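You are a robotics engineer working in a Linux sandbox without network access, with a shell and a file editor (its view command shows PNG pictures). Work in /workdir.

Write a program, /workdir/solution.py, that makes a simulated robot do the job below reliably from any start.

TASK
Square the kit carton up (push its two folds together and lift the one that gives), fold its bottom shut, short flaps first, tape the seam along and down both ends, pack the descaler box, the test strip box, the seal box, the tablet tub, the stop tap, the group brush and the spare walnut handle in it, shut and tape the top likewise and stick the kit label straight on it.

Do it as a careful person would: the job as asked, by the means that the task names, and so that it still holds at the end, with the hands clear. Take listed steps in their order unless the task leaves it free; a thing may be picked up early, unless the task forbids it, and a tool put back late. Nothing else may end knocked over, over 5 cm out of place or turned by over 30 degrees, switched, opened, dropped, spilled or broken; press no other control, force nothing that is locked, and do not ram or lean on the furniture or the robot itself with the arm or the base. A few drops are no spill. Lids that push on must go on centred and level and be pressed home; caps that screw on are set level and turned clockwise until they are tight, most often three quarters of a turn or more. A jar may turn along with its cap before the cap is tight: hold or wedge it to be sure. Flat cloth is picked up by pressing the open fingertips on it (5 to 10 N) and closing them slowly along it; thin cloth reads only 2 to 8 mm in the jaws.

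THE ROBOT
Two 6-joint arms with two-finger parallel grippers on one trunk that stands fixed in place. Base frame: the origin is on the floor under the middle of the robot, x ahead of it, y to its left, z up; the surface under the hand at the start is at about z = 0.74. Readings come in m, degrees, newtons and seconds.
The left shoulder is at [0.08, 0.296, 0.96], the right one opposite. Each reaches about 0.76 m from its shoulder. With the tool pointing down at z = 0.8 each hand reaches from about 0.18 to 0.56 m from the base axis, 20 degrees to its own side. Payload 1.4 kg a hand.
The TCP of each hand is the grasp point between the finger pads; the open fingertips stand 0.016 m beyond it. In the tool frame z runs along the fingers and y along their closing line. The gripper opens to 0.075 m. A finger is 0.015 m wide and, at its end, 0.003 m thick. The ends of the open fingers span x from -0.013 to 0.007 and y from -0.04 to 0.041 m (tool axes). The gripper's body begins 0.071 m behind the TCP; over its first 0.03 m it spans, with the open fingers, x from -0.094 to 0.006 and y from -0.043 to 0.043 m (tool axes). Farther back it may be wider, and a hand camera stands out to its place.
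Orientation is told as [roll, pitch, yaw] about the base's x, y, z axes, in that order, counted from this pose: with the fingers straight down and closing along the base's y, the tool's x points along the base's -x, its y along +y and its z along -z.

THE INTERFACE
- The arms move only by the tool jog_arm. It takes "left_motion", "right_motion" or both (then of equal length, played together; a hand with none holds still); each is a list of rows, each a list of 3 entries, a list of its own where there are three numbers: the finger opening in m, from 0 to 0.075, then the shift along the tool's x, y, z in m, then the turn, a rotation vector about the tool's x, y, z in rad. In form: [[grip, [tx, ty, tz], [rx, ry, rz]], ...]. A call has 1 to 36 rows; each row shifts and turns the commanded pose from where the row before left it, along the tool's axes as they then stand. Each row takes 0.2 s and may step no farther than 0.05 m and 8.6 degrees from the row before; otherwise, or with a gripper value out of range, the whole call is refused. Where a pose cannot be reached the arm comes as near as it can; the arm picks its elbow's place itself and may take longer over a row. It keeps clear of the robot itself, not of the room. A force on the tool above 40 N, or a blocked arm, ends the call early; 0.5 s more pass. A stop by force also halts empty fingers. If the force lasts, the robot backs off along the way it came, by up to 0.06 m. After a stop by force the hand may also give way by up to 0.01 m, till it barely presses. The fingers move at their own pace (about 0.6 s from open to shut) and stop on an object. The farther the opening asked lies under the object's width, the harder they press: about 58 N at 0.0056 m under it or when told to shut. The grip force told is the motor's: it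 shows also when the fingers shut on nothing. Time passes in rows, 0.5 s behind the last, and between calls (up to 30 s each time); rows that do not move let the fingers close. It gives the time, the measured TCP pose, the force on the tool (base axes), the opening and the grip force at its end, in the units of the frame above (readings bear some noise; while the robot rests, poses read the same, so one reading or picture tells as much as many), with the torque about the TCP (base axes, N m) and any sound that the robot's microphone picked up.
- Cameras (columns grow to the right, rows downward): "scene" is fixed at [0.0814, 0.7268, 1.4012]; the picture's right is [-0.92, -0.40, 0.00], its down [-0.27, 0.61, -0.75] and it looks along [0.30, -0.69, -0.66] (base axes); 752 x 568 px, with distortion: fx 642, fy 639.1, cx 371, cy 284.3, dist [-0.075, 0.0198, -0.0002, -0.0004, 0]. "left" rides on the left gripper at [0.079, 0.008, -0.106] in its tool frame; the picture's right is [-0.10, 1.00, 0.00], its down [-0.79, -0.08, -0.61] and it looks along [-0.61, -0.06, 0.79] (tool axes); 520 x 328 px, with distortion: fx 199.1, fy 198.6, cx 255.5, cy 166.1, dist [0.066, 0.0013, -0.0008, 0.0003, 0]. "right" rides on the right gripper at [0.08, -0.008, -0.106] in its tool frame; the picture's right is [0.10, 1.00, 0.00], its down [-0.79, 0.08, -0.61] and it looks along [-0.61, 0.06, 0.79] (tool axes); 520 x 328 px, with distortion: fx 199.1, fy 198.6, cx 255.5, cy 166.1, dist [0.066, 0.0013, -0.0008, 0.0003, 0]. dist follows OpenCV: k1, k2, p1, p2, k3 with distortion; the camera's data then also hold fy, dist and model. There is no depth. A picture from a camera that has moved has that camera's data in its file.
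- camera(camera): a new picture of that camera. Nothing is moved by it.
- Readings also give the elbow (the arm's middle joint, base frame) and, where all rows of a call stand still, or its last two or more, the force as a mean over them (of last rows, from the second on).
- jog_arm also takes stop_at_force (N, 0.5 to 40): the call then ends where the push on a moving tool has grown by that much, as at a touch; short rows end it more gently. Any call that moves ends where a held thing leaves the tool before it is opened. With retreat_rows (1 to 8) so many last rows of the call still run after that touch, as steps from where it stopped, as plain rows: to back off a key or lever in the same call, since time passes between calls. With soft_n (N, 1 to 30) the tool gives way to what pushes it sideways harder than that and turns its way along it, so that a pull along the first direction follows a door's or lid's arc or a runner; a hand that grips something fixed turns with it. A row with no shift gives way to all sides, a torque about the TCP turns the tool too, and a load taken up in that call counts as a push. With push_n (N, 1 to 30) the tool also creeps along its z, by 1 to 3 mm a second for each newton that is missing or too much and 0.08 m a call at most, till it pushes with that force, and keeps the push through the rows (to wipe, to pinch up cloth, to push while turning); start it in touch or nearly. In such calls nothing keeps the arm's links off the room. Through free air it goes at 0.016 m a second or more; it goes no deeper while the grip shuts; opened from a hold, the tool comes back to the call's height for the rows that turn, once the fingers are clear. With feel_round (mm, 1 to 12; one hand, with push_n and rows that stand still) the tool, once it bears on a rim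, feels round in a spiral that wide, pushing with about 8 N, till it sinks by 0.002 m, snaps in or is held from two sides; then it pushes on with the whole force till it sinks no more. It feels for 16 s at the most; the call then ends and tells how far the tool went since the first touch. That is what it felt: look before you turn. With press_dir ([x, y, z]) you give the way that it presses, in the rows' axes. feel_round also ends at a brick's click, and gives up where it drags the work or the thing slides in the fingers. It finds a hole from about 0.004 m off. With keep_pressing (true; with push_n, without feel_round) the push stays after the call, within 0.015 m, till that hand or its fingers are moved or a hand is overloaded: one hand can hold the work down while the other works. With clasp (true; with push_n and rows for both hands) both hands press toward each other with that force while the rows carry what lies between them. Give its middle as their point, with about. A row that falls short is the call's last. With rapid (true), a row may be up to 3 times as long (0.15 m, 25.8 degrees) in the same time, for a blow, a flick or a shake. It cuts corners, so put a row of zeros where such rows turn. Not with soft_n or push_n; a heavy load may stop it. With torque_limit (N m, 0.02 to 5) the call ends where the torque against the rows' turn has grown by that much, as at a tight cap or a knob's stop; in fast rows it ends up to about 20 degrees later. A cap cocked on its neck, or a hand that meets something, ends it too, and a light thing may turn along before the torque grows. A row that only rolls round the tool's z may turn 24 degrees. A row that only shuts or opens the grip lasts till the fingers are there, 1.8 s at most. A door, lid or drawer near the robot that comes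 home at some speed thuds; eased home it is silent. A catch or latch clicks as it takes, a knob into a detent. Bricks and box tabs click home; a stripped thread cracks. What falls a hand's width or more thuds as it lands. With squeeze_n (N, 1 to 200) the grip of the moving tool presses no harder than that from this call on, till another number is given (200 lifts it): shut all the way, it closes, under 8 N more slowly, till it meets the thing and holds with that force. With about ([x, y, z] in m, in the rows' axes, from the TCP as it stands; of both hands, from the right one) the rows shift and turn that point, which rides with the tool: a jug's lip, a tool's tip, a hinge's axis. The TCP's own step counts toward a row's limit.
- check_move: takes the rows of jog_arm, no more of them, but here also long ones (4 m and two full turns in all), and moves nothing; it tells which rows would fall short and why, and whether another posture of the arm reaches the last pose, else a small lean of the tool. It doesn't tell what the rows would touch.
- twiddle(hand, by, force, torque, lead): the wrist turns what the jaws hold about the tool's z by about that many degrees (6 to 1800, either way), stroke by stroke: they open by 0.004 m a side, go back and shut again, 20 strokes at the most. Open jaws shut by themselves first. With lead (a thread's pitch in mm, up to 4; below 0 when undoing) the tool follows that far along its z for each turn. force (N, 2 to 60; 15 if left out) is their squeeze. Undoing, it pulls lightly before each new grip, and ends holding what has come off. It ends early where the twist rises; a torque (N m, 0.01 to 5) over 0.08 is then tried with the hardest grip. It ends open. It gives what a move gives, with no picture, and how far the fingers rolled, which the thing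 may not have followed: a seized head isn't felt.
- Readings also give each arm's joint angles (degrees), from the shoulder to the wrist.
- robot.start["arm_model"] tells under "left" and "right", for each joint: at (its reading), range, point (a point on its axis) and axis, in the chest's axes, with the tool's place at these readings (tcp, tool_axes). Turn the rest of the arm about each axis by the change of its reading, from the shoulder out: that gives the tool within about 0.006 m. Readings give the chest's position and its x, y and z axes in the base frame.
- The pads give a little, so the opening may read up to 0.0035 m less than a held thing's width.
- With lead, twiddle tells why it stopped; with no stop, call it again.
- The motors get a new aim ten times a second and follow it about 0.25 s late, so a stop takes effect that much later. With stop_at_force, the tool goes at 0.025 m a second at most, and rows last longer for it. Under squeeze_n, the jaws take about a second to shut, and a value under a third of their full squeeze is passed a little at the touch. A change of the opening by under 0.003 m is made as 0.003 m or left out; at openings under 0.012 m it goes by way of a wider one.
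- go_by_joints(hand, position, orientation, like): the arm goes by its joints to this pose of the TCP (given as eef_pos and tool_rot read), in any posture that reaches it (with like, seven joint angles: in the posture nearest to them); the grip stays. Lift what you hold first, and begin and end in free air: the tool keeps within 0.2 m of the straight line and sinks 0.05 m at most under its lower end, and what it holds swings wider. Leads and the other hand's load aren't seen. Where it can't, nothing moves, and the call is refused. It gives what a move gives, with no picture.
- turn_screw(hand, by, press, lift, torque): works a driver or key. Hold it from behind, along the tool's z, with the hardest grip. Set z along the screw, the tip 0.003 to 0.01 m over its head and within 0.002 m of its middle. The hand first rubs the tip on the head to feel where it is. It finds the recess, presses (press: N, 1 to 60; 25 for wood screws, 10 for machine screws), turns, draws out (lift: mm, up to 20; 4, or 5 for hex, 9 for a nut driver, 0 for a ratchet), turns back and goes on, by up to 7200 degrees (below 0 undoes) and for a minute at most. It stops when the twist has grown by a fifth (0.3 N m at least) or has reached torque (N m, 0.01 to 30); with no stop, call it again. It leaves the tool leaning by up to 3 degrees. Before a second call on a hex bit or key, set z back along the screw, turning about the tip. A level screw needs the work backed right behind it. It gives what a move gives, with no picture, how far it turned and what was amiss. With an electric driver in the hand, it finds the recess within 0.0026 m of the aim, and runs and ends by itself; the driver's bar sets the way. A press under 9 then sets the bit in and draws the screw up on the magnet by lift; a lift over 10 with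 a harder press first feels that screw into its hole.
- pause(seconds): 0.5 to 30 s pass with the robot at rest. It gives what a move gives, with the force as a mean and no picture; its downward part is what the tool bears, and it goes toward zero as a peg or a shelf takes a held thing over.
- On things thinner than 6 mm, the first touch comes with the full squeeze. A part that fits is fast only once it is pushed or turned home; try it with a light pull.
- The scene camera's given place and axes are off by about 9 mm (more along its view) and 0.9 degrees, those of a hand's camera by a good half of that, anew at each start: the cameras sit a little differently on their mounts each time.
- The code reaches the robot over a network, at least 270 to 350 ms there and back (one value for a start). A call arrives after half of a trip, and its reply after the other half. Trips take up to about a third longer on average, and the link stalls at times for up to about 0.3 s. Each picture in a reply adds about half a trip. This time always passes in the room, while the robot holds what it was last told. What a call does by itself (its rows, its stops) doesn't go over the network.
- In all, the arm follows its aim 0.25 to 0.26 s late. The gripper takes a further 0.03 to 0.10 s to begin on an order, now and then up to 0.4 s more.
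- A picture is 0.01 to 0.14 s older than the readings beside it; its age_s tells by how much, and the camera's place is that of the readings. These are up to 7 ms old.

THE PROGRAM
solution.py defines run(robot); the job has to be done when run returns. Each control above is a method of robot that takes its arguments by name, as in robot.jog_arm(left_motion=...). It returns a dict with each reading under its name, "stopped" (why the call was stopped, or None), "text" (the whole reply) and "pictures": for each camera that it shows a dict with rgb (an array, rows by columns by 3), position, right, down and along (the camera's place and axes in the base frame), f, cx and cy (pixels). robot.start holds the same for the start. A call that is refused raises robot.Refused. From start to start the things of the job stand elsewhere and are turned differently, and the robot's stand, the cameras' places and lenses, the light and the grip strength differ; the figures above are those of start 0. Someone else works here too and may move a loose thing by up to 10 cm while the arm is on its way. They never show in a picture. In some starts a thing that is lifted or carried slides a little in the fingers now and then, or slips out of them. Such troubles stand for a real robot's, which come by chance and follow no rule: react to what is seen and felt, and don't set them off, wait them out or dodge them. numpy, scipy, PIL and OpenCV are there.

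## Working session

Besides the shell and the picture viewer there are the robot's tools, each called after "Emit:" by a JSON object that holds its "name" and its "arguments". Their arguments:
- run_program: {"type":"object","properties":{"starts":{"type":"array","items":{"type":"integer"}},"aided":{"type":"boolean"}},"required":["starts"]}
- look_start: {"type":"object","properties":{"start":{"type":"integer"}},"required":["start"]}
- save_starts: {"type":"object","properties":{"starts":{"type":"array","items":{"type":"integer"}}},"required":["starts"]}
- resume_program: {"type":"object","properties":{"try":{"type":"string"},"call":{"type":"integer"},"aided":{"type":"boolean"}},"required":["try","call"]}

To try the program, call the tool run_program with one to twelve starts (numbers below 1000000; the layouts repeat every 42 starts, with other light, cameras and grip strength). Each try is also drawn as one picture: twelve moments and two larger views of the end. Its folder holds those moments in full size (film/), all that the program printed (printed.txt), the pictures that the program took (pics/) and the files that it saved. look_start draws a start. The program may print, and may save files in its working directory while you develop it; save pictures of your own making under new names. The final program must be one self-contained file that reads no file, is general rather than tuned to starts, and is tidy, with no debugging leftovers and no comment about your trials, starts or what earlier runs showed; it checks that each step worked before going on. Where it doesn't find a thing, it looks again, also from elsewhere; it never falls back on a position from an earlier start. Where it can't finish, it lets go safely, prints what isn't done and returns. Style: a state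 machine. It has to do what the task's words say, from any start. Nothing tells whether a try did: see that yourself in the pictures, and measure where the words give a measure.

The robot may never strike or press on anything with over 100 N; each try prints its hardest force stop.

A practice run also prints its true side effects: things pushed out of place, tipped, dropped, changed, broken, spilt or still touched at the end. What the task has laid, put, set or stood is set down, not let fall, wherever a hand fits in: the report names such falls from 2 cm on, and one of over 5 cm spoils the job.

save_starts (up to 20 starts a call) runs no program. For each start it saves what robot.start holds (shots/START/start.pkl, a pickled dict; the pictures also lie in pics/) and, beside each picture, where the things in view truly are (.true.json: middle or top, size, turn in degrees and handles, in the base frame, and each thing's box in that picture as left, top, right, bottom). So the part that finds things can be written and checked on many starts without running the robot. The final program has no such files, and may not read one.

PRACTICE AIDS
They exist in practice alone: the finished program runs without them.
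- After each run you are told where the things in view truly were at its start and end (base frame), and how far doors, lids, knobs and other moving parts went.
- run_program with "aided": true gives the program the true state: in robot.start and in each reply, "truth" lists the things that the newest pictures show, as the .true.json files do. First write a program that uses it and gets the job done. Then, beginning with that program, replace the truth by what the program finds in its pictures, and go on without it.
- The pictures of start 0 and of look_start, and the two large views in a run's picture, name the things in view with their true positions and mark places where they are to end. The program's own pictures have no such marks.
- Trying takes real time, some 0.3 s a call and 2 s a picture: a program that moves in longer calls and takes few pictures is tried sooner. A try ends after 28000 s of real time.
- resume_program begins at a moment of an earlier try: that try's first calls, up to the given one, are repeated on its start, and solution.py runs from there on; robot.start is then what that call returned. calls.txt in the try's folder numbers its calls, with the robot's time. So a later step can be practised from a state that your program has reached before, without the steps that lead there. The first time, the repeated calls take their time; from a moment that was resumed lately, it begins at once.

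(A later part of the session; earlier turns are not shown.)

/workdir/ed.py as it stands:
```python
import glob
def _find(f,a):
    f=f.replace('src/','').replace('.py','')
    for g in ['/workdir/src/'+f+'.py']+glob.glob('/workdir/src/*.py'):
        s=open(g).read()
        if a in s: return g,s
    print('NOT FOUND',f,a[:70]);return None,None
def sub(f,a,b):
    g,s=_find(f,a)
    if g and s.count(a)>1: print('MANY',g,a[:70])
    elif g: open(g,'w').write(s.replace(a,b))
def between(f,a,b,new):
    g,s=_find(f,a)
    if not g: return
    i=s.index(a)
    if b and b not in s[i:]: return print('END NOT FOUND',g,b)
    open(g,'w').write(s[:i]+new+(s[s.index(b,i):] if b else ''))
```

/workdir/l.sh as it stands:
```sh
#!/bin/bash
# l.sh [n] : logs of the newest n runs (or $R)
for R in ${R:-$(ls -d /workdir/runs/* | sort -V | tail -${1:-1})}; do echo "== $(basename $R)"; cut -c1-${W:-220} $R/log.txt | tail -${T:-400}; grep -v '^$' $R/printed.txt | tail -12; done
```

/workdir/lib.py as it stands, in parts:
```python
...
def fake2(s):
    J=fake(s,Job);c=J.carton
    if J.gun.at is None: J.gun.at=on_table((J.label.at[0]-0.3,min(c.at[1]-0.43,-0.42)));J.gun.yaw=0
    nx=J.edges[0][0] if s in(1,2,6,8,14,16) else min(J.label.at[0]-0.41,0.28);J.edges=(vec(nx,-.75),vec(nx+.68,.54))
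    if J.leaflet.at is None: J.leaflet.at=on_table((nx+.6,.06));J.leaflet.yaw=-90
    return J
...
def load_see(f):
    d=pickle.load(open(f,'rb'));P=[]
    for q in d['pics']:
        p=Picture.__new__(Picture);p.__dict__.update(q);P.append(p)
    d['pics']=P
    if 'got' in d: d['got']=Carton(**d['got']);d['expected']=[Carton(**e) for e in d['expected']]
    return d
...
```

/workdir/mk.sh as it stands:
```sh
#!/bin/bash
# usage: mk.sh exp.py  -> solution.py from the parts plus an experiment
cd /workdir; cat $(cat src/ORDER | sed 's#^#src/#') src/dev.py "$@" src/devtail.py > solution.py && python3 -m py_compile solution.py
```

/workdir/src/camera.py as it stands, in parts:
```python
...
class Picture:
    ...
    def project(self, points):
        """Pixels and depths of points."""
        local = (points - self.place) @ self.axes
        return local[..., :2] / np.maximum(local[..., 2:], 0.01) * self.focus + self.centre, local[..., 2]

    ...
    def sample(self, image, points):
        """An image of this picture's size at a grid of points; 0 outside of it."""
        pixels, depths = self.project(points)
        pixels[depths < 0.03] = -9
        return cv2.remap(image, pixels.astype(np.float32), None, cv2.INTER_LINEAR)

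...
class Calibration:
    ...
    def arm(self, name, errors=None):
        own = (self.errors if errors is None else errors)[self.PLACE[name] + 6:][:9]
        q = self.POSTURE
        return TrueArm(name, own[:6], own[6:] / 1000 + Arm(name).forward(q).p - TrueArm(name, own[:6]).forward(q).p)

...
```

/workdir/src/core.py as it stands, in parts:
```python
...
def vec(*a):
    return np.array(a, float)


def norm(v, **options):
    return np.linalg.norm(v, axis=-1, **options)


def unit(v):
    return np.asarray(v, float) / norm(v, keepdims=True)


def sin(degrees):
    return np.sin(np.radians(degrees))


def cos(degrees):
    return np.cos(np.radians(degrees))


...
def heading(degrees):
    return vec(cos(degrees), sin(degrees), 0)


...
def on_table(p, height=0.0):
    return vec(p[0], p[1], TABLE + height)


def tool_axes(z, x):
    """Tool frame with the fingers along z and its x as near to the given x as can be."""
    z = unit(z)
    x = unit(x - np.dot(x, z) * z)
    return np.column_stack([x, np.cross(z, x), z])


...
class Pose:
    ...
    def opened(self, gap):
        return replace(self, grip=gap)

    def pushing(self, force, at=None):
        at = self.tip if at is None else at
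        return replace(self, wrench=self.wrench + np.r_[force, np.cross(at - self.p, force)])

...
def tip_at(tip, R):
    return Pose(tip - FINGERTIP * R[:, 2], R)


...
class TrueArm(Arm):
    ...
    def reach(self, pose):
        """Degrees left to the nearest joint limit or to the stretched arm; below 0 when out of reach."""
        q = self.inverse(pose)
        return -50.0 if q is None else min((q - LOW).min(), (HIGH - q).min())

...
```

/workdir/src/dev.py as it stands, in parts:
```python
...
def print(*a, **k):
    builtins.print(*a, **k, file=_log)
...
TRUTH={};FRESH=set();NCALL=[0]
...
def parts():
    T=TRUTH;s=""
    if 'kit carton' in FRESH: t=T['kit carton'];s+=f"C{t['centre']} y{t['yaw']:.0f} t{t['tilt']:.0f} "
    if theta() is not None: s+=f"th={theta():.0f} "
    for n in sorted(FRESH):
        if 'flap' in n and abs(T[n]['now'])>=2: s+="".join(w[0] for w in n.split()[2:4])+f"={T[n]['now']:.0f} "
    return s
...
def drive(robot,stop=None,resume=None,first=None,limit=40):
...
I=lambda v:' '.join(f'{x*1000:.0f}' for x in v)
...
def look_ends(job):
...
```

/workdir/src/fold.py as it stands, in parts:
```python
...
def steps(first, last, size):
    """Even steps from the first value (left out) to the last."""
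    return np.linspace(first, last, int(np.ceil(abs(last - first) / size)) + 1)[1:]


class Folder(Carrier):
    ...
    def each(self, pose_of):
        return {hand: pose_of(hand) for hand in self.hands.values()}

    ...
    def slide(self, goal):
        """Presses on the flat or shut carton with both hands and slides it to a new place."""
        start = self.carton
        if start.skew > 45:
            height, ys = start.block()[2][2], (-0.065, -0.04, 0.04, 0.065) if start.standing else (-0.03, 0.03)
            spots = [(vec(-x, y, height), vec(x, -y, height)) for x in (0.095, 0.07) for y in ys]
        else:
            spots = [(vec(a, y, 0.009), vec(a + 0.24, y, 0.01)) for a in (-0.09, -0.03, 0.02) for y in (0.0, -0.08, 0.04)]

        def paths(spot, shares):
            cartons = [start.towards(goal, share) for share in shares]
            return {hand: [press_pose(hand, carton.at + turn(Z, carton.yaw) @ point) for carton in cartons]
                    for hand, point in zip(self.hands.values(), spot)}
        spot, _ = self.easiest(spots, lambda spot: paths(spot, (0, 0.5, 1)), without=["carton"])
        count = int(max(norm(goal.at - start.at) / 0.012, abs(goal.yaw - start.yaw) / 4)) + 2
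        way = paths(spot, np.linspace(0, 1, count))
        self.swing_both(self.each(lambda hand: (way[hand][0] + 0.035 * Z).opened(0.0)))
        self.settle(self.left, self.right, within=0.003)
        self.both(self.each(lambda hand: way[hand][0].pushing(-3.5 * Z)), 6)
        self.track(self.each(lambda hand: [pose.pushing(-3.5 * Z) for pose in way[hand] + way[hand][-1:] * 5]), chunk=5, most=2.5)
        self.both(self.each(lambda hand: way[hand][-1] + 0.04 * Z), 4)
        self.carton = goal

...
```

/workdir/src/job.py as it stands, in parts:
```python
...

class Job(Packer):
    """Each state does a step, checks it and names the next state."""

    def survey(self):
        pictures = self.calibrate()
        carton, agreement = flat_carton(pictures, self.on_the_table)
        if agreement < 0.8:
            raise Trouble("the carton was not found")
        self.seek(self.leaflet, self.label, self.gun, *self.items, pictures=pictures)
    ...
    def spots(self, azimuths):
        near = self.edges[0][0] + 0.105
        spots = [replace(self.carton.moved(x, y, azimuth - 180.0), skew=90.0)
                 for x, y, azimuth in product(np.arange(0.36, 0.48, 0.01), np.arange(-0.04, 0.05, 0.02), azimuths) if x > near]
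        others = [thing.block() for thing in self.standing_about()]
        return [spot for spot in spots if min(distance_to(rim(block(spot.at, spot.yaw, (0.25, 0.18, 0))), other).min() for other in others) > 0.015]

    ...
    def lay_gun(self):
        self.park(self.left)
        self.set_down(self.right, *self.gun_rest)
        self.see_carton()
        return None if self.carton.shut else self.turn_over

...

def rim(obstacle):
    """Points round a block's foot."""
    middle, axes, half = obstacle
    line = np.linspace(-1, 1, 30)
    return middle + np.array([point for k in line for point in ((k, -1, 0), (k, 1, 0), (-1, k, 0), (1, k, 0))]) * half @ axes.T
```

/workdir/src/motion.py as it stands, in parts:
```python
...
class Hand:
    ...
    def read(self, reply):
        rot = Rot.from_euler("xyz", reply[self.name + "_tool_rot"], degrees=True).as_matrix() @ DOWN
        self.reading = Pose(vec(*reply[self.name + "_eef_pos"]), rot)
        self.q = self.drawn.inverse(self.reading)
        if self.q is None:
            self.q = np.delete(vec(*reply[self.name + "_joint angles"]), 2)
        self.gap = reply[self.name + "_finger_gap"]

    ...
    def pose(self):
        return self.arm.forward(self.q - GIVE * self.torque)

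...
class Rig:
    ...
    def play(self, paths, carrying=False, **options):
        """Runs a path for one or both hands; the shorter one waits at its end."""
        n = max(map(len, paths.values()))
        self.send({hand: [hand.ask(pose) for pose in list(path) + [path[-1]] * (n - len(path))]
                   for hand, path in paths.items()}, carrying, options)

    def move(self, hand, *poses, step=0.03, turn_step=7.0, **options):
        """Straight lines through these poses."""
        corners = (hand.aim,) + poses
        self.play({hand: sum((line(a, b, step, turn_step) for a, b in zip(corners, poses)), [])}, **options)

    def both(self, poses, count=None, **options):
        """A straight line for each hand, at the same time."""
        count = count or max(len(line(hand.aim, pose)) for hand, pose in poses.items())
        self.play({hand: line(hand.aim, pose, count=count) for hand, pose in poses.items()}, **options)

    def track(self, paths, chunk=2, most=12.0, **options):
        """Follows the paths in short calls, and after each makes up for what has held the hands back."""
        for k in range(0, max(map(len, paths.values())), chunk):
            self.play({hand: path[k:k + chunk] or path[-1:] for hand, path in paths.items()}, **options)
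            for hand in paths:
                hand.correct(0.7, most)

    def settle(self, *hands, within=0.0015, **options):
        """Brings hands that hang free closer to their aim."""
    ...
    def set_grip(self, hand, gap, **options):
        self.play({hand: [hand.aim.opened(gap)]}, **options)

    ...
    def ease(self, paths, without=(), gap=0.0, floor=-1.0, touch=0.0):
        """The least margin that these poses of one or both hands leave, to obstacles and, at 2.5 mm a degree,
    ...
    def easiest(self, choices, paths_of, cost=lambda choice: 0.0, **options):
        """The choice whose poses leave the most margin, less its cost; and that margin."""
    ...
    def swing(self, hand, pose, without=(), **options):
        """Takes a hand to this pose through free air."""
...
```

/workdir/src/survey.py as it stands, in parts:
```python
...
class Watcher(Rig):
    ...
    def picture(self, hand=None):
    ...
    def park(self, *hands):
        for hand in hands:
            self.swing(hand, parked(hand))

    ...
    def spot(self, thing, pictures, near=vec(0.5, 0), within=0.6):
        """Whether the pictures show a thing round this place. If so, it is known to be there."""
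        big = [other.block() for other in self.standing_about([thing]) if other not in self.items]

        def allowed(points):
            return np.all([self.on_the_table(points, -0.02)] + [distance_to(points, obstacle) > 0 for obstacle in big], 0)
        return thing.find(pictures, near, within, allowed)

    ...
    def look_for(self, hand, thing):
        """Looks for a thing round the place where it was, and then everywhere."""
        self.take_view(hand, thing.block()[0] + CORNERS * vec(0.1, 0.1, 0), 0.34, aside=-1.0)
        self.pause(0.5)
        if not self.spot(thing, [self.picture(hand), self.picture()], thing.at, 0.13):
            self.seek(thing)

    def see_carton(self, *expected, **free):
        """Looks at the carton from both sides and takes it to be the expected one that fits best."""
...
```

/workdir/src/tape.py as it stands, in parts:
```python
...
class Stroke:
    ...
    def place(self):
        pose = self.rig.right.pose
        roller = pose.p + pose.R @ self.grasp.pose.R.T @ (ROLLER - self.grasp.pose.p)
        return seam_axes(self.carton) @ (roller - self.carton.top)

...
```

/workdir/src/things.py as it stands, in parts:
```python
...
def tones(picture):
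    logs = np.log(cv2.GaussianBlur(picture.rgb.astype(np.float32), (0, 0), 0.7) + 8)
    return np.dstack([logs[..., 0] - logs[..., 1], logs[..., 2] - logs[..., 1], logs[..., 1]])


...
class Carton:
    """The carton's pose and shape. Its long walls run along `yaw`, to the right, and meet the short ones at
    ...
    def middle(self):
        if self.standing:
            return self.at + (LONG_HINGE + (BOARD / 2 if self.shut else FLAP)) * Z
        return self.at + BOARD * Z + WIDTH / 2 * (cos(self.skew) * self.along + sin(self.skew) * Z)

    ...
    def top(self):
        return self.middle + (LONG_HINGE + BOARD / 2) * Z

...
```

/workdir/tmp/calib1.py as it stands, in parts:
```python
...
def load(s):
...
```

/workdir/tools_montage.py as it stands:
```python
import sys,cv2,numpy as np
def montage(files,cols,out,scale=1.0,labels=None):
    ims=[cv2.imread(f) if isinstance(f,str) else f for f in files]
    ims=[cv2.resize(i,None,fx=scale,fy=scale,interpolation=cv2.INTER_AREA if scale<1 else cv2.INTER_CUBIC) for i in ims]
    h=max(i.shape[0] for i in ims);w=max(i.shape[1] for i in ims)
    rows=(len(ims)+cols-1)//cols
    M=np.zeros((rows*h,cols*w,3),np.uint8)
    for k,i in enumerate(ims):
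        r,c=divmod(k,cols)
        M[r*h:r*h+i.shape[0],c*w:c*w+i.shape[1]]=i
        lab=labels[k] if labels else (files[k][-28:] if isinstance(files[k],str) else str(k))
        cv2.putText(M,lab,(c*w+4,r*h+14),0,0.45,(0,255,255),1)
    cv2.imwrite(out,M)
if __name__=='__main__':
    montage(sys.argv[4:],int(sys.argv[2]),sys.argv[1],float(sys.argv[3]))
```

View /workdir/tmp/e.png

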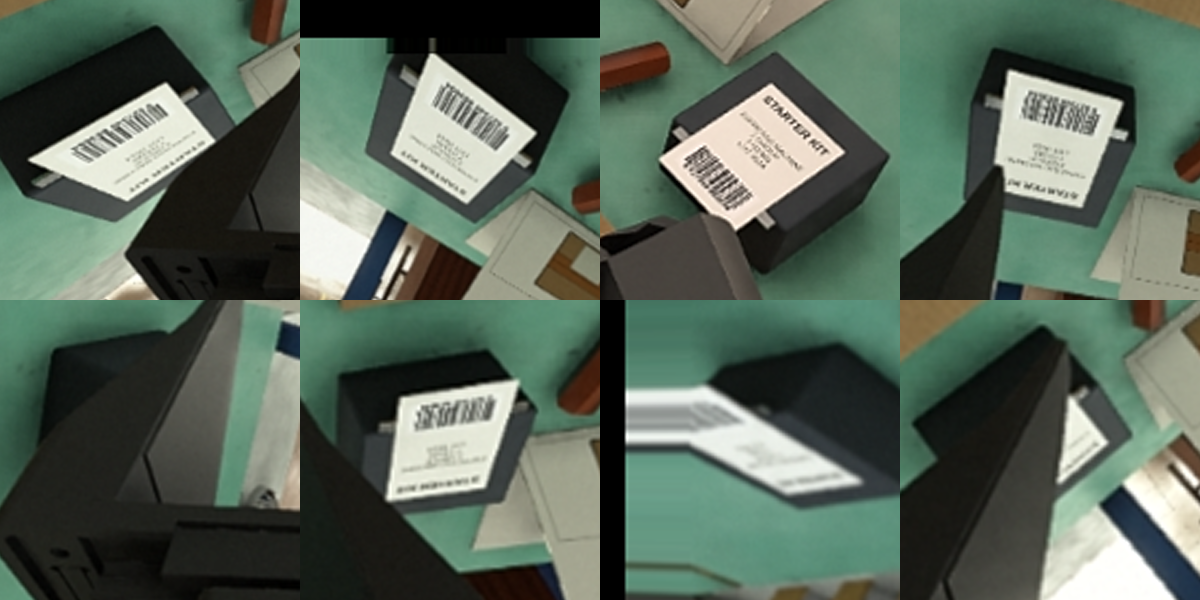

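```bash
cd /workdir && cat > tmp/lr.py <<'E'
exec(open('lib.py').read())
J=fake2(14);R_,L_=J.right,J.left
def pinch(tip,way,pitch,spin): return tip_at(tip,tool_axes(cos(pitch)*way-sin(pitch)*Z,spin*np.cross(Z,way)))
for s in range(20):
    d=json.load(open(f'shots/{s}/pics/000_scene.true.json'))
    d=d if isinstance(d,list) else d['things']
    t=[t for t in d if t['name']=='kit label']
    if not t: continue
    t=t[0];way=heading(t['yaw']+90);tip=vec(*t['centre'])-0.041*way
    print(s,t['centre'],t['yaw'],[[int(min(R_.arm.reach(pinch(tip+k,way,p,sp)) for k in(-0.04*way,0*way,0.09*Z+0.03*way))) for p in(10,20,30,40,50)] for sp in(1,-1)])
for x in(0.38,0.42,0.46):
  for yaw in(-36,-50,-65,-80,-100,-120):
    c=Carton(on_table((x,-0.03)),yaw,90.,True,(90.,)*4,True);way=-c.along
    o=[]
    for side in(-1,1):
      m=c.top+side*0.044*c.across
      o.append([[int(min(R_.arm.reach(pinch(m-0.041*way+k,way,p,sp)) for k in(0.005*Z,0.08*Z+0.02*way))) for p in(30,40,50)] for sp in(1,-1)])
    print(x,yaw,o)
E
python3 tmp/lr.py
```

```text
0 [0.622, -0.262, 0.815] -102.0 [[-6, 14, 17, 15, 14], [4, 25, 42, 45, 48]]
1 [0.681, -0.22, 0.815] -67.0 [[15, 35, 41, 44, 34], [6, 20, 18, 16, 14]]
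2 [0.664, -0.272, 0.815] -71.0 [[12, 32, 42, 45, 44], [2, 20, 17, 15, 13]]
3 [0.566, -0.343, 0.815] -116.0 [[-17, 6, 11, 8, 6], [0, 24, 38, 44, 52]]
4 [0.681, -0.254, 0.815] -68.0 [[16, 36, 43, 46, 33], [6, 19, 16, 13, 12]]
5 [0.605, -0.296, 0.815] -90.0 [[-11, 10, 30, 31, 32], [-10, 10, 31, 32, 32]]
6 [0.695, -0.2, 0.815] -90.0 [[8, 25, 23, 22, 22], [13, 32, 36, 38, 31]]
7 [0.642, -0.277, 0.815] -76.0 [[4, 24, 39, 41, 43], [-3, 16, 21, 20, 19]]
8 [0.545, -0.25, 0.815] -90.0 [[-28, -4, 17, 24, 27], [-21, 1, 22, 28, 37]]
9 [0.67, -0.294, 0.815] -120.0 [[12, 9, 3, -1, -3], [28, 39, 45, 42, 22]]
10 [0.595, -0.3, 0.815] -90.0 [[-13, 8, 30, 32, 32], [-13, 8, 30, 32, 32]]
11 [0.695, -0.2, 0.815] -90.0 [[8, 25, 23, 22, 22], [13, 32, 36, 38, 31]]
12 [0.596, -0.195, 0.815] -75.0 [[-8, 12, 34, 35, 36], [-12, 9, 28, 28, 28]]
13 [0.753, -0.19, 0.815] -86.0 [[20, 27, 26, 26, -50], [23, 31, 33, 22, -50]]
14 [0.645, -0.25, 0.815] -90.0 [[-2, 17, 27, 27, 27], [0, 20, 34, 35, 36]]
15 [0.678, -0.277, 0.815] -103.0 [[4, 21, 18, 16, 15], [13, 33, 41, 44, 38]]
16 [0.531, -0.234, 0.815] -91.0 [[-33, -8, 14, 20, 23], [-21, 2, 21, 27, 35]]
17 [0.595, -0.35, 0.815] -90.0 [[-9, 11, 33, 36, 37], [-14, 7, 27, 27, 27]]
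18 [0.63, -0.268, 0.815] -75.0 [[1, 22, 39, 42, 43], [-6, 14, 21, 20, 19]]
19 [0.645, -0.2, 0.815] -90.0 [[-1, 18, 23, 22, 21], [4, 24, 37, 39, 41]]
0.38 -36 [[[-50, -50, -22], [-25, -15, -17]], [[-50, -50, -50], [-50, -50, -24]]]
0.38 -50 [[[-18, -8, 0], [-14, -25, -33]], [[-50, -50, -50], [-21, -31, -38]]]
0.38 -65 [[[12, 16, 18], [-38, -47, -55]], [[-8, -3, -2], [-43, -50, -56]]]
0.38 -80 [[[27, 37, 36], [-57, -52, -48]], [[27, 28, 23], [-58, -54, -51]]]
0.38 -100 [[[35, 41, 47], [-8, -11, -12]], [[32, 42, 47], [-19, -22, -23]]]
0.38 -120 [[[18, 25, 34], [8, 16, 17]], [[33, 40, 48], [7, 4, 3]]]
0.42 -36 [[[-50, -50, -50], [-40, -26, -16]], [[-50, -50, -50], [-50, -50, -50]]]
0.42 -50 [[[-50, -50, -15], [-14, -23, -31]], [[-50, -50, -50], [-50, -50, -36]]]
0.42 -65 [[[2, 7, 10], [-35, -45, -52]], [[-50, -50, -50], [-40, -48, -54]]]
0.42 -80 [[[27, 35, 31], [-60, -55, -51]], [[22, 18, 12], [-60, -56, -53]]]
0.42 -100 [[[34, 43, 53], [-12, -15, -16]], [[32, 41, 42], [-21, -25, -26]]]
0.42 -120 [[[27, 34, 43], [15, 14, 13]], [[43, 50, 59], [5, 1, 0]]]
0.46 -36 [[[-50, -50, -50], [-50, -50, -50]], [[-50, -50, -50], [-50, -50, -50]]]
0.46 -50 [[[-50, -50, -50], [-26, -22, -29]], [[-50, -50, -50], [-50, -50, -50]]]
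0.46 -65 [[[-13, -5, -1], [-34, -43, -50]], [[-50, -50, -50], [-38, -46, -52]]]
0.46 -80 [[[27, 28, 24], [-61, -58, -53]], [[-50, -50, -50], [-61, -58, -55]]]
0.46 -100 [[[33, 43, 49], [-15, -19, -20]], [[31, 41, 34], [-23, -27, -28]]]
0.46 -120 [[[36, 43, 52], [13, 10, 9]], [[44, 51, 57], [3, 0, -2]]]
```

```bash
cd /workdir && cat > src/label.py <<'E'
# ---------------------------------------------------------------- the label

LABEL_LENGTH, LABEL_WIDTH, FEEDER_HEIGHT, PINCH = 0.114, 0.076, 0.075, 0.016
FREE_LENGTH = LABEL_LENGTH - PINCH


def label_pinch(tip, way, pitch):
    """The right hand with one finger over and one under the label's end."""
    return tip_at(tip, tool_axes(cos(pitch) * way - sin(pitch) * Z, np.cross(Z, way)))


def label_place(carton):
    """The middle of the near long flap."""
    return carton.top - 0.043 * carton.across


def laying_pose(carton, height):
    """The right hand so high over the carton that the label bends down to its place."""
    span = FREE_LENGTH - 0.6 * min(height, 0.056) ** 2 / FREE_LENGTH
    return label_pinch(label_place(carton) + (span - LABEL_LENGTH / 2) * carton.along + height * Z, -carton.along, 35)


def wiping_pose(carton, along, aside, height=0.0):
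    """The left hand's shut fingers on the label, leaning so that their smooth side touches it."""
    u = carton.along
    return tip_at(label_place(carton) + along * u + aside * carton.across + height * Z, tool_axes(-Z + 0.55 * u, -carton.across))


class Labeller(Packer):
    """The robot as it sticks the label on."""

    def peel_label(self):
        """Pinches the end that stands out from the feeder and lifts the label off."""
        right, way = self.right, heading(self.label.yaw + 90)
        tip = self.label.at + FEEDER_HEIGHT * Z + (PINCH - LABEL_LENGTH / 2) * way
        peeled = lambda length: tip + length * (way + 0.62 * Z - 0.76 * way)
        pitch, _ = self.easiest(range(20, 46, 5), lambda pitch: {right: [label_pinch(at, way, pitch) for at in (tip - 0.04 * way, peeled(0.12))]},
                                lambda pitch: pitch / 2500, without=[self.label], gap=0.036)
        pinch = label_pinch(tip, way, pitch)
        self.swing(right, (pinch - 0.045 * way + 0.05 * Z).opened(0.036))
        self.move(right, pinch - 0.04 * way)
        self.settle(right)
        self.move(right, pinch, step=0.01)
        self.settle(right)
        self.note("at label")
        self.set_grip(right, 0.0, squeeze_n=200)
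        self.note("pinched")
        for length in (0.03, 0.06, 0.09, 0.13):
            self.move(right, label_pinch(peeled(length), way, pitch), step=0.005)
            self.note("peeling")

    def lay_label(self):
        carton, left, right = self.carton, self.left, self.right
        self.swing(right, laying_pose(carton, 0.12))
        self.move(right, laying_pose(carton, 0.085))
        self.settle(right)
        self.note("above")
        for height in (0.056, 0.035, 0.012):
            self.play({right: [laying_pose(carton, h) for h in steps(right.aim.tip[2] - carton.top[2], height, 0.005)]})
            self.note("laying")
        self.swing(left, wiping_pose(carton, -0.04, 0, 0.04).opened(0.0))
        self.settle(left, within=0.003)
        self.move(left, wiping_pose(carton, -0.04, 0), wiping_pose(carton, -0.04, 0).pushing(-6 * Z), step=0.01)
        self.move(left, wiping_pose(carton, 0.0, 0).pushing(-6 * Z), step=0.008)
        self.note("pressed")
        self.set_grip(right, 0.012)
        self.note("opened")
        self.move(right, right.aim + 0.035 * carton.along, step=0.004)
        self.note("withdrawn")
        self.move(right, right.aim + 0.03 * carton.along + 0.05 * Z)
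        self.move(left, wiping_pose(carton, 0.055, 0).pushing(-6 * Z), step=0.008)
        self.move(left, wiping_pose(carton, 0.055, 0, 0.04))
        self.park(right)
        self.note("wiped")
E
sed -i 's/^job.py/label.py\njob.py/' src/ORDER
python3 - <<'E'
from ed import *
sub('job','class Job(Packer)','class Job(Labeller)')
sub('job','return None if self.carton.shut else self.turn_over','return self.face_carton if self.carton.shut else self.turn_over')
sub('job','''

def rim(''','''
    def face_carton(self):
        """Turns the shut carton so that the right hand can lay the label along it."""
        def paths(carton):
            return {self.left: [wiping_pose(carton, -0.05, 0.0)] * 2, self.right: [laying_pose(carton, height) for height in (0.01, 0.12)]}
        if self.ease(paths(self.carton), ["carton"]) > 0.02:
            return self.take_label
        self.slide(self.easiest(self.spots([85]), paths, lambda spot: norm(spot.at - self.carton.at) / 10, without=["carton"])[0])
        self.see_carton()
        return self.face_carton

    def take_label(self):
        self.park(self.left)
        self.look_for(self.right, self.label)
        self.peel_label()
        return self.stick_label

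    def stick_label(self):
        self.lay_label()
        return None


def rim(''')
sub('fold','''        self.both(self.each(lambda hand: way[hand][0].pushing(-3.5 * Z)), 6)
        self.track(self.each(lambda hand: [pose.pushing(-3.5 * Z) for''','''        force = (-8.0 if start.shut else -3.5) * Z
        self.both(self.each(lambda hand: way[hand][0].pushing(force)), 6)
        self.track(self.each(lambda hand: [pose.pushing(force) for''')
sub('fold','chunk=5, most=2.5)','chunk=5, most=0.7 * norm(force))')
E
cat >> src/dev.py <<'E'
def _note(s,tag):
    g=TRUTH.get('kit label');t=''
    if 'DRY' in globals(): return
    p=s.picture();c=s.right.pose.tip if norm(s.right.pose.tip-s.left.pose.tip)<.2 or tag!='wiped' else s.carton.top
    px,d=p.project(c[None]+0.03*s.right.pose.R[:,2]);k=150/(0.1*p.focus[0]/d[0])
    cv2.imwrite(f'note_{NCALL[0]}.png',cv2.warpAffine(p.rgb[...,::-1],np.array([[k,0,150-px[0,0]*k],[0,k,150-px[0,1]*k]]),(300,300),flags=cv2.INTER_CUBIC))
    g=TRUTH.get('kit label')
    print(NCALL[0],tag,'tip',s.right.pose.tip.round(3),I(s.right.pose.p-s.right.aim.p),f"g{s.right.gap*1000:.1f}",{k:v for k,v in g.items() if k not in('name','box')} if 'kit label' in FRESH else '',s.heard.strip(),parts()[:30]);s.heard=''
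Labeller.note=_note
E
cat > exp/g4.py <<'E'
def run(robot):
    job=drive(robot,resume=None if 'DRY' in globals() else {14:('079',915)},limit=12)
    look_ends(job)
E
./mk.sh exp/g4.py; cat d.sh dry_more.py | head -50
```

```text
#!/bin/bash
# d.sh START [from-state]: short dry-run log
cd /workdir; python3 dry.py $1 v | sed -n "1p;/ ${2:-survey}\$/,\$p" | grep -E "^==|!!|took|Error|File|Trouble|calls" | cut -c1-${W:-130} | awk '/^==/{printf "%s:%s ",$2,$4;next}{print}'; echo
S['Packer'].lies_off=lambda j,*a:0.0
S['STIFFNESS']*=1e4
S['Folder'].break_open=lambda j:True
```

Emit:
{"name": "resume_program", "arguments": {"try": "079_start14", "call": 915, "aided": true}}

```text
start 14: the program ran to its end; ended at 1850 s after 85 calls; force stops 0; side effects: none; picture: runs/080_start14/film.png
truly, at the start (base frame, m): kit carton middle [0.415, -0.025, 0.742], turned -90.0 degrees; descaler box middle [0.626, 0.173, 0.757], turned 66.0 degrees; kit carton inside top [0.37, -0.025, 0.828], turned -90.0 degrees; test strip box middle [0.344, 0.323, 0.751], turned -66.0 degrees; seal box middle [0.538, 0.19, 0.753], turned -97.0 degrees; tablet tub middle [0.43, 0.33, 0.759], turned 130.0 degrees; stop tap middle [0.59, 0.268, 0.758], turned 49.0 degrees; group brush middle [0.644, 0.07, 0.755], turned -170.0 degrees; spare walnut handle middle [0.637, -0.099, 0.754], turned 162.0 degrees; kit label middle [0.645, -0.25, 0.815], turned -90.0 degrees; kit carton back bottom flap middle [0.321, -0.195, 0.752], turned to 0.0 degrees (shut 90.0, open 0.0); kit carton front bottom flap middle [0.321, -0.025, 0.742], turned to 0.0 degrees (shut 90.0, open 0.0); kit carton left bottom flap middle [0.325, 0.01, 0.749], turned to 0.0 degrees (shut 90.0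, open 0.0); kit carton right bottom flap middle [0.325, -0.23, 0.745], turned to -0.0 degrees (shut 90.0, open 0.0); kit carton back wall middle [0.415, -0.195, 0.752], turned to 178.0 degrees (shut 90.0, open 0.0); kit carton left wall middle [0.415, 0.01, 0.749], turned to 2.0 degrees (shut 90.0, open 0.0)
truly, at the end (base frame, m): kit carton middle [0.563, -0.08, 0.792], turned -74.0 degrees; kit label middle [0.437, -0.113, 0.845], turned 15.0 degrees; blue tape gun middle [0.506, -0.482, 0.769], turned 40.0 degrees; kit carton right top flap middle [0.501, -0.18, 0.839], turned to 89.9 degrees (shut 90.0, open 0.0); kit carton right wall middle [0.513, -0.222, 0.792], turned to 89.7 degrees (shut 90.0, open 0.0); kit carton back wall middle [0.396, -0.129, 0.792], turned to 90.3 degrees (shut 90.0, open 0.0); kit carton back top flap middle [0.437, -0.117, 0.843], turned to 90.2 degrees (shut 90.0, open 0.0); kit carton front top flap middle [0.521, -0.092, 0.843], turned to 90.1 degrees (shut 90.0, open 0.0)
truly, parts that move: kit carton back bottom flap turns from 90 (shut) to 0 (open) degrees: 0 at the start, 0 to 0 on the way, 0 at the end; kit carton front bottom flap turns from 90 (shut) to 0 (open) degrees: 0 at the start, 0 to 0 on the way, 0 at the end; kit carton left bottom flap turns from 90 (shut) to 0 (open) degrees: 0 at the start, 0 to 89.8 on the way, 89.7 at the end; kit carton right bottom flap turns from 90 (shut) to 0 (open) degrees: -0 at the start, -0 to 89.8 on the way, 89.7 at the end; kit carton back wall turns from 90 (shut) to 0 (open) degrees: 178 at the start, 90.3 to 178 on the way, 90.3 at the end; kit carton left wall turns from 90 (shut) to 0 (open) degrees: 2 at the start, 2 to 89.7 on the way, 89.7 at the end; kit carton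 front top flap turns from 90 (shut) to 0 (open) degrees: -1.4 at the start, -1.4 to 90.2 on the way, 90.1 at the end; kit carton back top flap turns from 90 (shut) to 0 (open) degrees: -1.2 at the start, -1.5 to 90.3 on the way, 90.2 at the end
```

```bash
cd /workdir && W=260 ./l.sh; cat v.sh; ./v.sh e 4 1 'note_*.png'
```

```text
== 080_start14
== 915 1698s lay_gun
920 1714s let go | r [ 0.459 -0.544  0.763] off[ 0  0 -1] 0d g22 rip snap C[0.512, 0.029, 0.792] y-36 t90 th=90 
922 set [ 0.44 -0.56] -5,-5,0 
928 SEE q0.91 n3 [  0.46   -0.042 -37.25   90.   ] f90 err [-1  0  1] max 4 C[0.512, 0.029, 0.792] y-36 t90 th=90 bt=90 ft=90 lt=90 rt=90 
== 928 1728s face_carton
938 1748s slide  C[0.553, -0.036, 0.792] y-78 t90 th=90 bt=90 ft=90 lt=90 rt=90 
944 SEE q0.89 n3 [  0.468  -0.055 -78.11   90.   ] f90 err [ 0 -1  1] max 2 C[0.553, -0.036, 0.792] y-78 t90 th=90 bt=90 ft=90 lt=90 rt=90 
== 944 1756s face_carton
== 944 1756s take_label
949 spot label True q0.92 -3,-2,0
957 at label tip [ 0.602 -0.252  0.816] 1 -1 1 g35.5 {'centre': [0.645, -0.25, 0.815], 'size': [0.076, 0.114, 0.0], 'yaw': -90.0, 'tilt': 0, 'foot_top_z': [0.814, 0.816]}  C[0.553, -0.036, 0.792] y-78 t
959 pinched tip [ 0.604 -0.251  0.828] 3 1 13 g0.3 {'centre': [0.649, -0.25, 0.828], 'size': [0.076, 0.114, 0.0], 'yaw': -90.0, 'tilt': 0, 'foot_top_z': [0.815, 0.841]}  C[0.553, -0.036, 0.792] y-78 t
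961 peeling tip [ 0.605 -0.251  0.831] -3 1 -2 g0.3 {'centre': [0.65, -0.25, 0.829], 'size': [0.076, 0.114, 0.0], 'yaw': -90.0, 'tilt': 1, 'foot_top_z': [0.815, 0.843]}  C[0.553, -0.036, 0.792] y-78 t
963 peeling tip [ 0.609 -0.251  0.847] -6 1 -5 g0.3 {'centre': [0.651, -0.25, 0.837], 'size': [0.076, 0.114, 0.0], 'yaw': -90.0, 'tilt': 24, 'foot_top_z': [0.815, 0.858]}  C[0.553, -0.036, 0.792] y-78 t
965 peeling tip [ 0.621 -0.251  0.869] -1 0 -2 g0.3 {'centre': [0.66, -0.25, 0.848], 'size': [0.076, 0.114, 0.0], 'yaw': -90.0, 'tilt': 35, 'foot_top_z': [0.815, 0.88]}  C[0.553, -0.036, 0.792] y-78 t
967 peeling tip [ 0.63  -0.251  0.893] -2 1 -2 g0.3 {'centre': [0.657, -0.251, 0.86], 'size': [0.076, 0.114, 0.0], 'yaw': -90.0, 'tilt': 55, 'foot_top_z': [0.815, 0.905]}  C[0.553, -0.036, 0.792] y-78 t
== 967 1789s stick_label
972 above tip [ 0.43  -0.085  0.93 ] -1 1 -1 g0.3 {'centre': [0.423, -0.052, 0.899], 'size': [0.076, 0.114, 0.0], 'yaw': 12.0, 'tilt': 47, 'foot_top_z': [0.858, 0.94]}  C[0.553, -0.036, 0.792] y-78 t
974 laying tip [ 0.431 -0.085  0.904] 1 1 2 g0.3 {'centre': [0.422, -0.047, 0.879], 'size': [0.076, 0.114, 0.0], 'yaw': 12.0, 'tilt': 38, 'foot_top_z': [0.845, 0.913]}  C[0.553, -0.036, 0.792] y-78 t
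976 laying tip [ 0.434 -0.097  0.883] 1 -1 2 g0.3 {'centre': [0.424, -0.054, 0.869], 'size': [0.076, 0.114, 0.0], 'yaw': 12.0, 'tilt': 24, 'foot_top_z': [0.845, 0.893]}  C[0.553, -0.036, 0.792] y-78 t
978 laying tip [ 0.435 -0.102  0.859] 1 1 1 g0.3 {'centre': [0.425, -0.056, 0.857], 'size': [0.076, 0.114, 0.0], 'yaw': 12.0, 'tilt': 2, 'foot_top_z': [0.845, 0.87]}  C[0.553, -0.036, 0.792] y-78 t
983 pressed tip [ 0.435 -0.103  0.859] 1 0 1 g0.3 {'centre': [0.425, -0.058, 0.857], 'size': [0.076, 0.114, 0.0], 'yaw': 12.0, 'tilt': 1, 'foot_top_z': [0.845, 0.869]}  C[0.553, -0.036, 0.792] y-78 t
985 opened tip [ 0.435 -0.103  0.858] 1 0 0 g12.2 {'centre': [0.425, -0.059, 0.854], 'size': [0.076, 0.114, 0.0], 'yaw': 12.0, 'tilt': 1, 'foot_top_z': [0.845, 0.863]}  C[0.553, -0.037, 0.792] y-78 t
987 withdrawn tip [ 0.442 -0.138  0.86 ] 1 -1 2 g12.2 {'centre': [0.426, -0.061, 0.846], 'size': [0.076, 0.114, 0.0], 'yaw': 12.0, 'tilt': 1, 'foot_top_z': [0.845, 0.848]}  C[0.553, -0.037, 0.792] y-78 t
992 wiped tip [ 0.271 -0.419  0.974] 1 1 -0 g12.2 {'centre': [0.437, -0.113, 0.845], 'size': [0.076, 0.114, 0.0], 'yaw': 15.0, 'tilt': 0, 'foot_top_z': [0.845, 0.846]}  C[0.563, -0.08, 0.792] y-74 t9
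#!/bin/bash
# v.sh out cols scale glob...   montage from the newest run (or $R)
R=${R:-$(ls -d /workdir/runs/* | sort -V | tail -1)}; o=$1; c=$2; s=$3; shift 3
cd $R; python3 /workdir/tools_montage.py /workdir/tmp/$o.png $c $s $(for g in "$@"; do ls $g; done)
```

View /workdir/tmp/e.png

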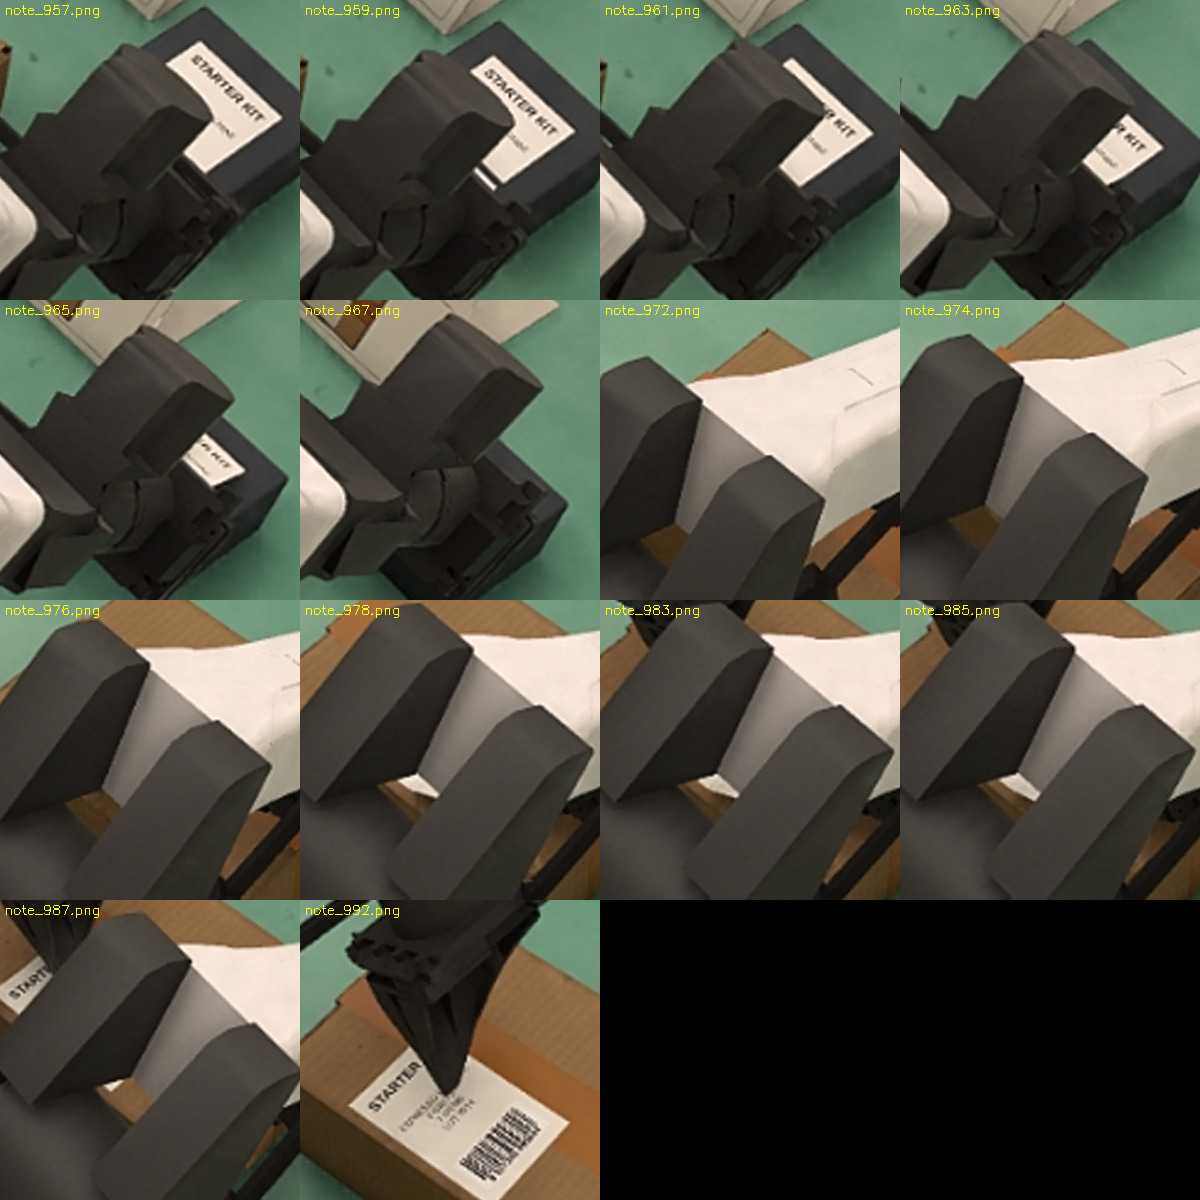

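```bash
cd /workdir
./v.sh e 2 1 'end_*.png'; python3 - <<'E'
exec(open('/workdir/lib.py').read())
import re
print([l for l in open('/workdir/lib.py').read().split('\n') if l.startswith('def ')])
E
cat tmp/s.py; cat dry.py | head -70
```

```text
['def load_pics(f):', 'def recs(run):', 'def truths(run,upto=10**9):', "def save(name,im): cv2.imwrite(f'/workdir/tmp/{name}.png',np.ascontiguousarray(im[...,::-1]).astype(np.uint8))", 'def old_survey(s):', 'def fake(s,cls=None):', 'def fake2(s):', 'def draw(J,zones=()):', 'def load_see(f):', 'def overlay(p,parts,col=(255,0,0),im=None,z=2):', 'def cerr(c,T):', 'def load_state(f):']
exec(open('/workdir/lib.py').read())
d=load_see(sys.argv[1]);c=d['got'];rows=[]
for p in d['pics'][:int(sys.argv[2]) if len(sys.argv)>2 else 3]:
    px=p.project(np.vstack(c.parts()))[0];m=(px.min(0)+px.max(0))/2;s=max((px.max(0)-px.min(0)).max()*0.65,50)
    cut=lambda im:cv2.warpAffine(im,150/s*np.c_[np.eye(2),-(m-s)],(300,300))
    rows.append(np.vstack([cut(overlay(p,c.parts(),z=1)),cut(COL[p.labels])]))
    print(p.name,round(c.fitted([p])[1],2),end='; ')
save('e',np.hstack(rows))
"""dry.py START [v]: runs solution.py against a stub robot that moves as told and sees what it expects"""
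import sys,pickle,os,json,numpy as np
from lay import things
s=int(sys.argv[1]);st=pickle.load(open(f'shots/{s}/start.pkl','rb'));T=things(s)
src=open('solution.py').read();os.makedirs(f'tmp/dry_start{s}',exist_ok=True);os.chdir(f'tmp/dry_start{s}')
import types;M=types.ModuleType('solx');sys.modules['solx']=M;S=M.__dict__;exec(src,S);Rot=S['Rot'];DOWN=S['DOWN'];on_table=S['on_table'];vec=S['vec']
class Stub:
    Refused=RuntimeError
    def __init__(s): s.start=s.st=dict(st,stopped=None,truth=list(T.values()));s.n=0;s.rows=0;s.pics=0
    def jog_arm(s,**k):
        st=s.st=dict(s.st);s.n+=1;s.rows+=max(len(k.get(h+'_motion',[])) for h in S['HANDS'])
        for h in S['HANDS']:
            p=np.array(st[h+'_eef_pos']);R=Rot.from_euler('xyz',st[h+'_tool_rot'],degrees=True).as_matrix()@DOWN
            for g,t,r in k.get(h+'_motion',[]): p=p+R@t;R=R@Rot.from_rotvec(r).as_matrix();st[h+'_finger_gap']=max(g,W[0])
            st[h+'_eef_pos']=p;st[h+'_tool_rot']=Rot.from_matrix(R@DOWN).as_euler('xyz',degrees=True)
        return st
    def pause(s,**k): return s.st
    def camera(s,camera): s.pics+=1;return s.st
W=[0.003]
def find(t,*a):
    t.agreement=1;W[0]=t.width
    if t.at is None:
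        g=T.get(S['TN'].get(t.name,t.name));nx=edge()
        if g: t.at,t.yaw=on_table(g.get('handles',[g['centre']])[0]),g['yaw']
        else: t.at,t.yaw={'tape gun':(on_table((nx+.12,min(T['kit carton']['centre'][1]-.43,-.42))),0),'leaflet':(on_table((nx+.6,.06)),-90)}.get(t.name,(on_table((nx+.1,.47)),0))
    return True
edge=lambda:{1:.23,2:.23,6:.28,8:.135,14:.23,16:.145}.get(s,min(T['kit label']['centre'][0]-.41,.28))
def fitted(c,p,**k): S['LASTFIT'][:]=[[],1];W[0]=0.003;return c,1.0
S['Thing'].find=find;S['Thing'].confirm=find;S['Carton'].fitted=fitted
S['flat_carton']=lambda *a:(S['Carton'](on_table(T['kit carton']['centre']),T['kit carton']['yaw']),1)
def cal(j): j.edges=(vec(edge(),-.75),vec(edge()+.68,.54));j.park(j.left,j.right);return [0,0,0]
S['Watcher'].calibrate=cal;S['Watcher'].picture=lambda j,h=None:(setattr(r,'pics',r.pics+1),types.SimpleNamespace())[1];S['DRY']=True
if os.path.exists('/workdir/dry_more.py'): exec(open('/workdir/dry_more.py').read())
r=Stub();S['run'](r);S['_log'].flush()
L=open('log.txt').read().split('\n');print(s,r.n,'calls',r.rows,'rows',r.pics,'pics');print('\n'.join(l[:200] for l in L if len(sys.argv)>2 or '!!' in l or 'Error' in l or 'File' in l or 'Trouble' in l))
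```

View /workdir/tmp/e.png

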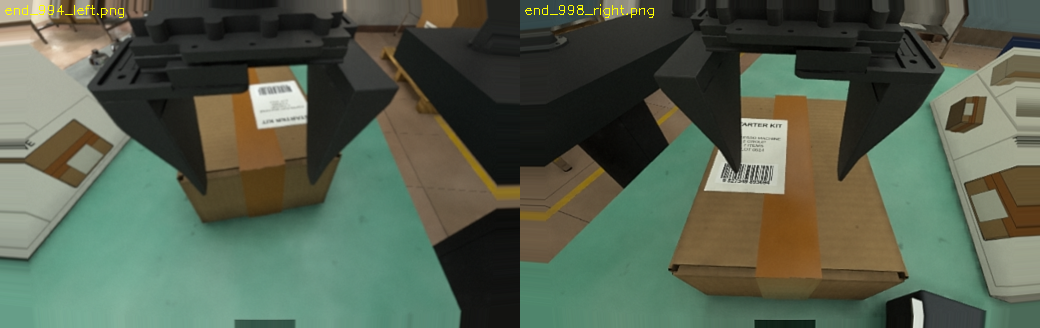

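```bash
cd /workdir && cat > tmp/tp.py <<'E'
exec(open('/workdir/lib.py').read())
def tape_contrast(picture, middle, side):
    """"""
    points = middle[:, None] + np.array([-0.055, -0.04, -0.008, 0.008, 0.04, 0.055])[:, None] * side
    warmth = picture.sample(np.float32(tones(picture) @ (1, -1, 0)), points)
    seen = (picture.sample(np.float32(picture.hidden == 0), points) > 0.99)
    band=np.where(seen,warmth,np.nan)
    return np.nanmean(band[:,2:4],1)-np.nanmedian(band[:,[0,1,4,5]],1)
import warnings;warnings.simplefilter('ignore')
np.set_printoptions(precision=2)
for f in sys.argv[1:]:
    d=load_see(f);c=d['got'];print(f)
    for p in d['pics']:
        top=c.top+np.linspace(-0.115,0.115,9)[:,None]*c.along
        s=f'{p.name:6s}'+str((tape_contrast(p,top,c.across)*100).round())
        for e in(-1,1):
            w=c.top+e*0.124*c.along-np.arange(0.015,0.08,0.012)[:,None]*Z
            face=unit(p.place-w[0])@c.along*e
            if face>0.1: s+=f' end{e} {face:.2f} '+str((tape_contrast(p,w,c.across)*100).round())
        print(s.replace('. ',' ').replace('  ',' '))
E
python3 tmp/tp.py runs/080_start14/see_9*.pkl runs/079_start14/see_835.pkl
```

```text
runs/080_start14/see_928.pkl
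left [75 78 82 83 85 85 87 87 78.] end-1 0.57 [48 49 46 45 43 38.]
right [39 23 18 nan 19 24 28 29 33.]
scene [nan nan nan nan nan nan nan nan nan]
runs/080_start14/see_944.pkl
left [85 86 88 nan nan nan nan nan nan] end-1 0.37 [32 28 27 28 31 29.]
right [59 nan nan nan nan 25 34 41 54.]
scene [nan nan nan nan nan nan 18 34 39.] end1 0.29 [27 23 21 19 18 15.]
runs/079_start14/see_835.pkl
left [ -1  3 -1 -67 -3  2 -1 -0  3.] end-1 0.53 [-0 0 1 34 46 43.]
right [ 2 -1 1 -0 nan 1 -0 -0 4.]
scene [nan nan nan nan nan nan nan -1 0.]
```

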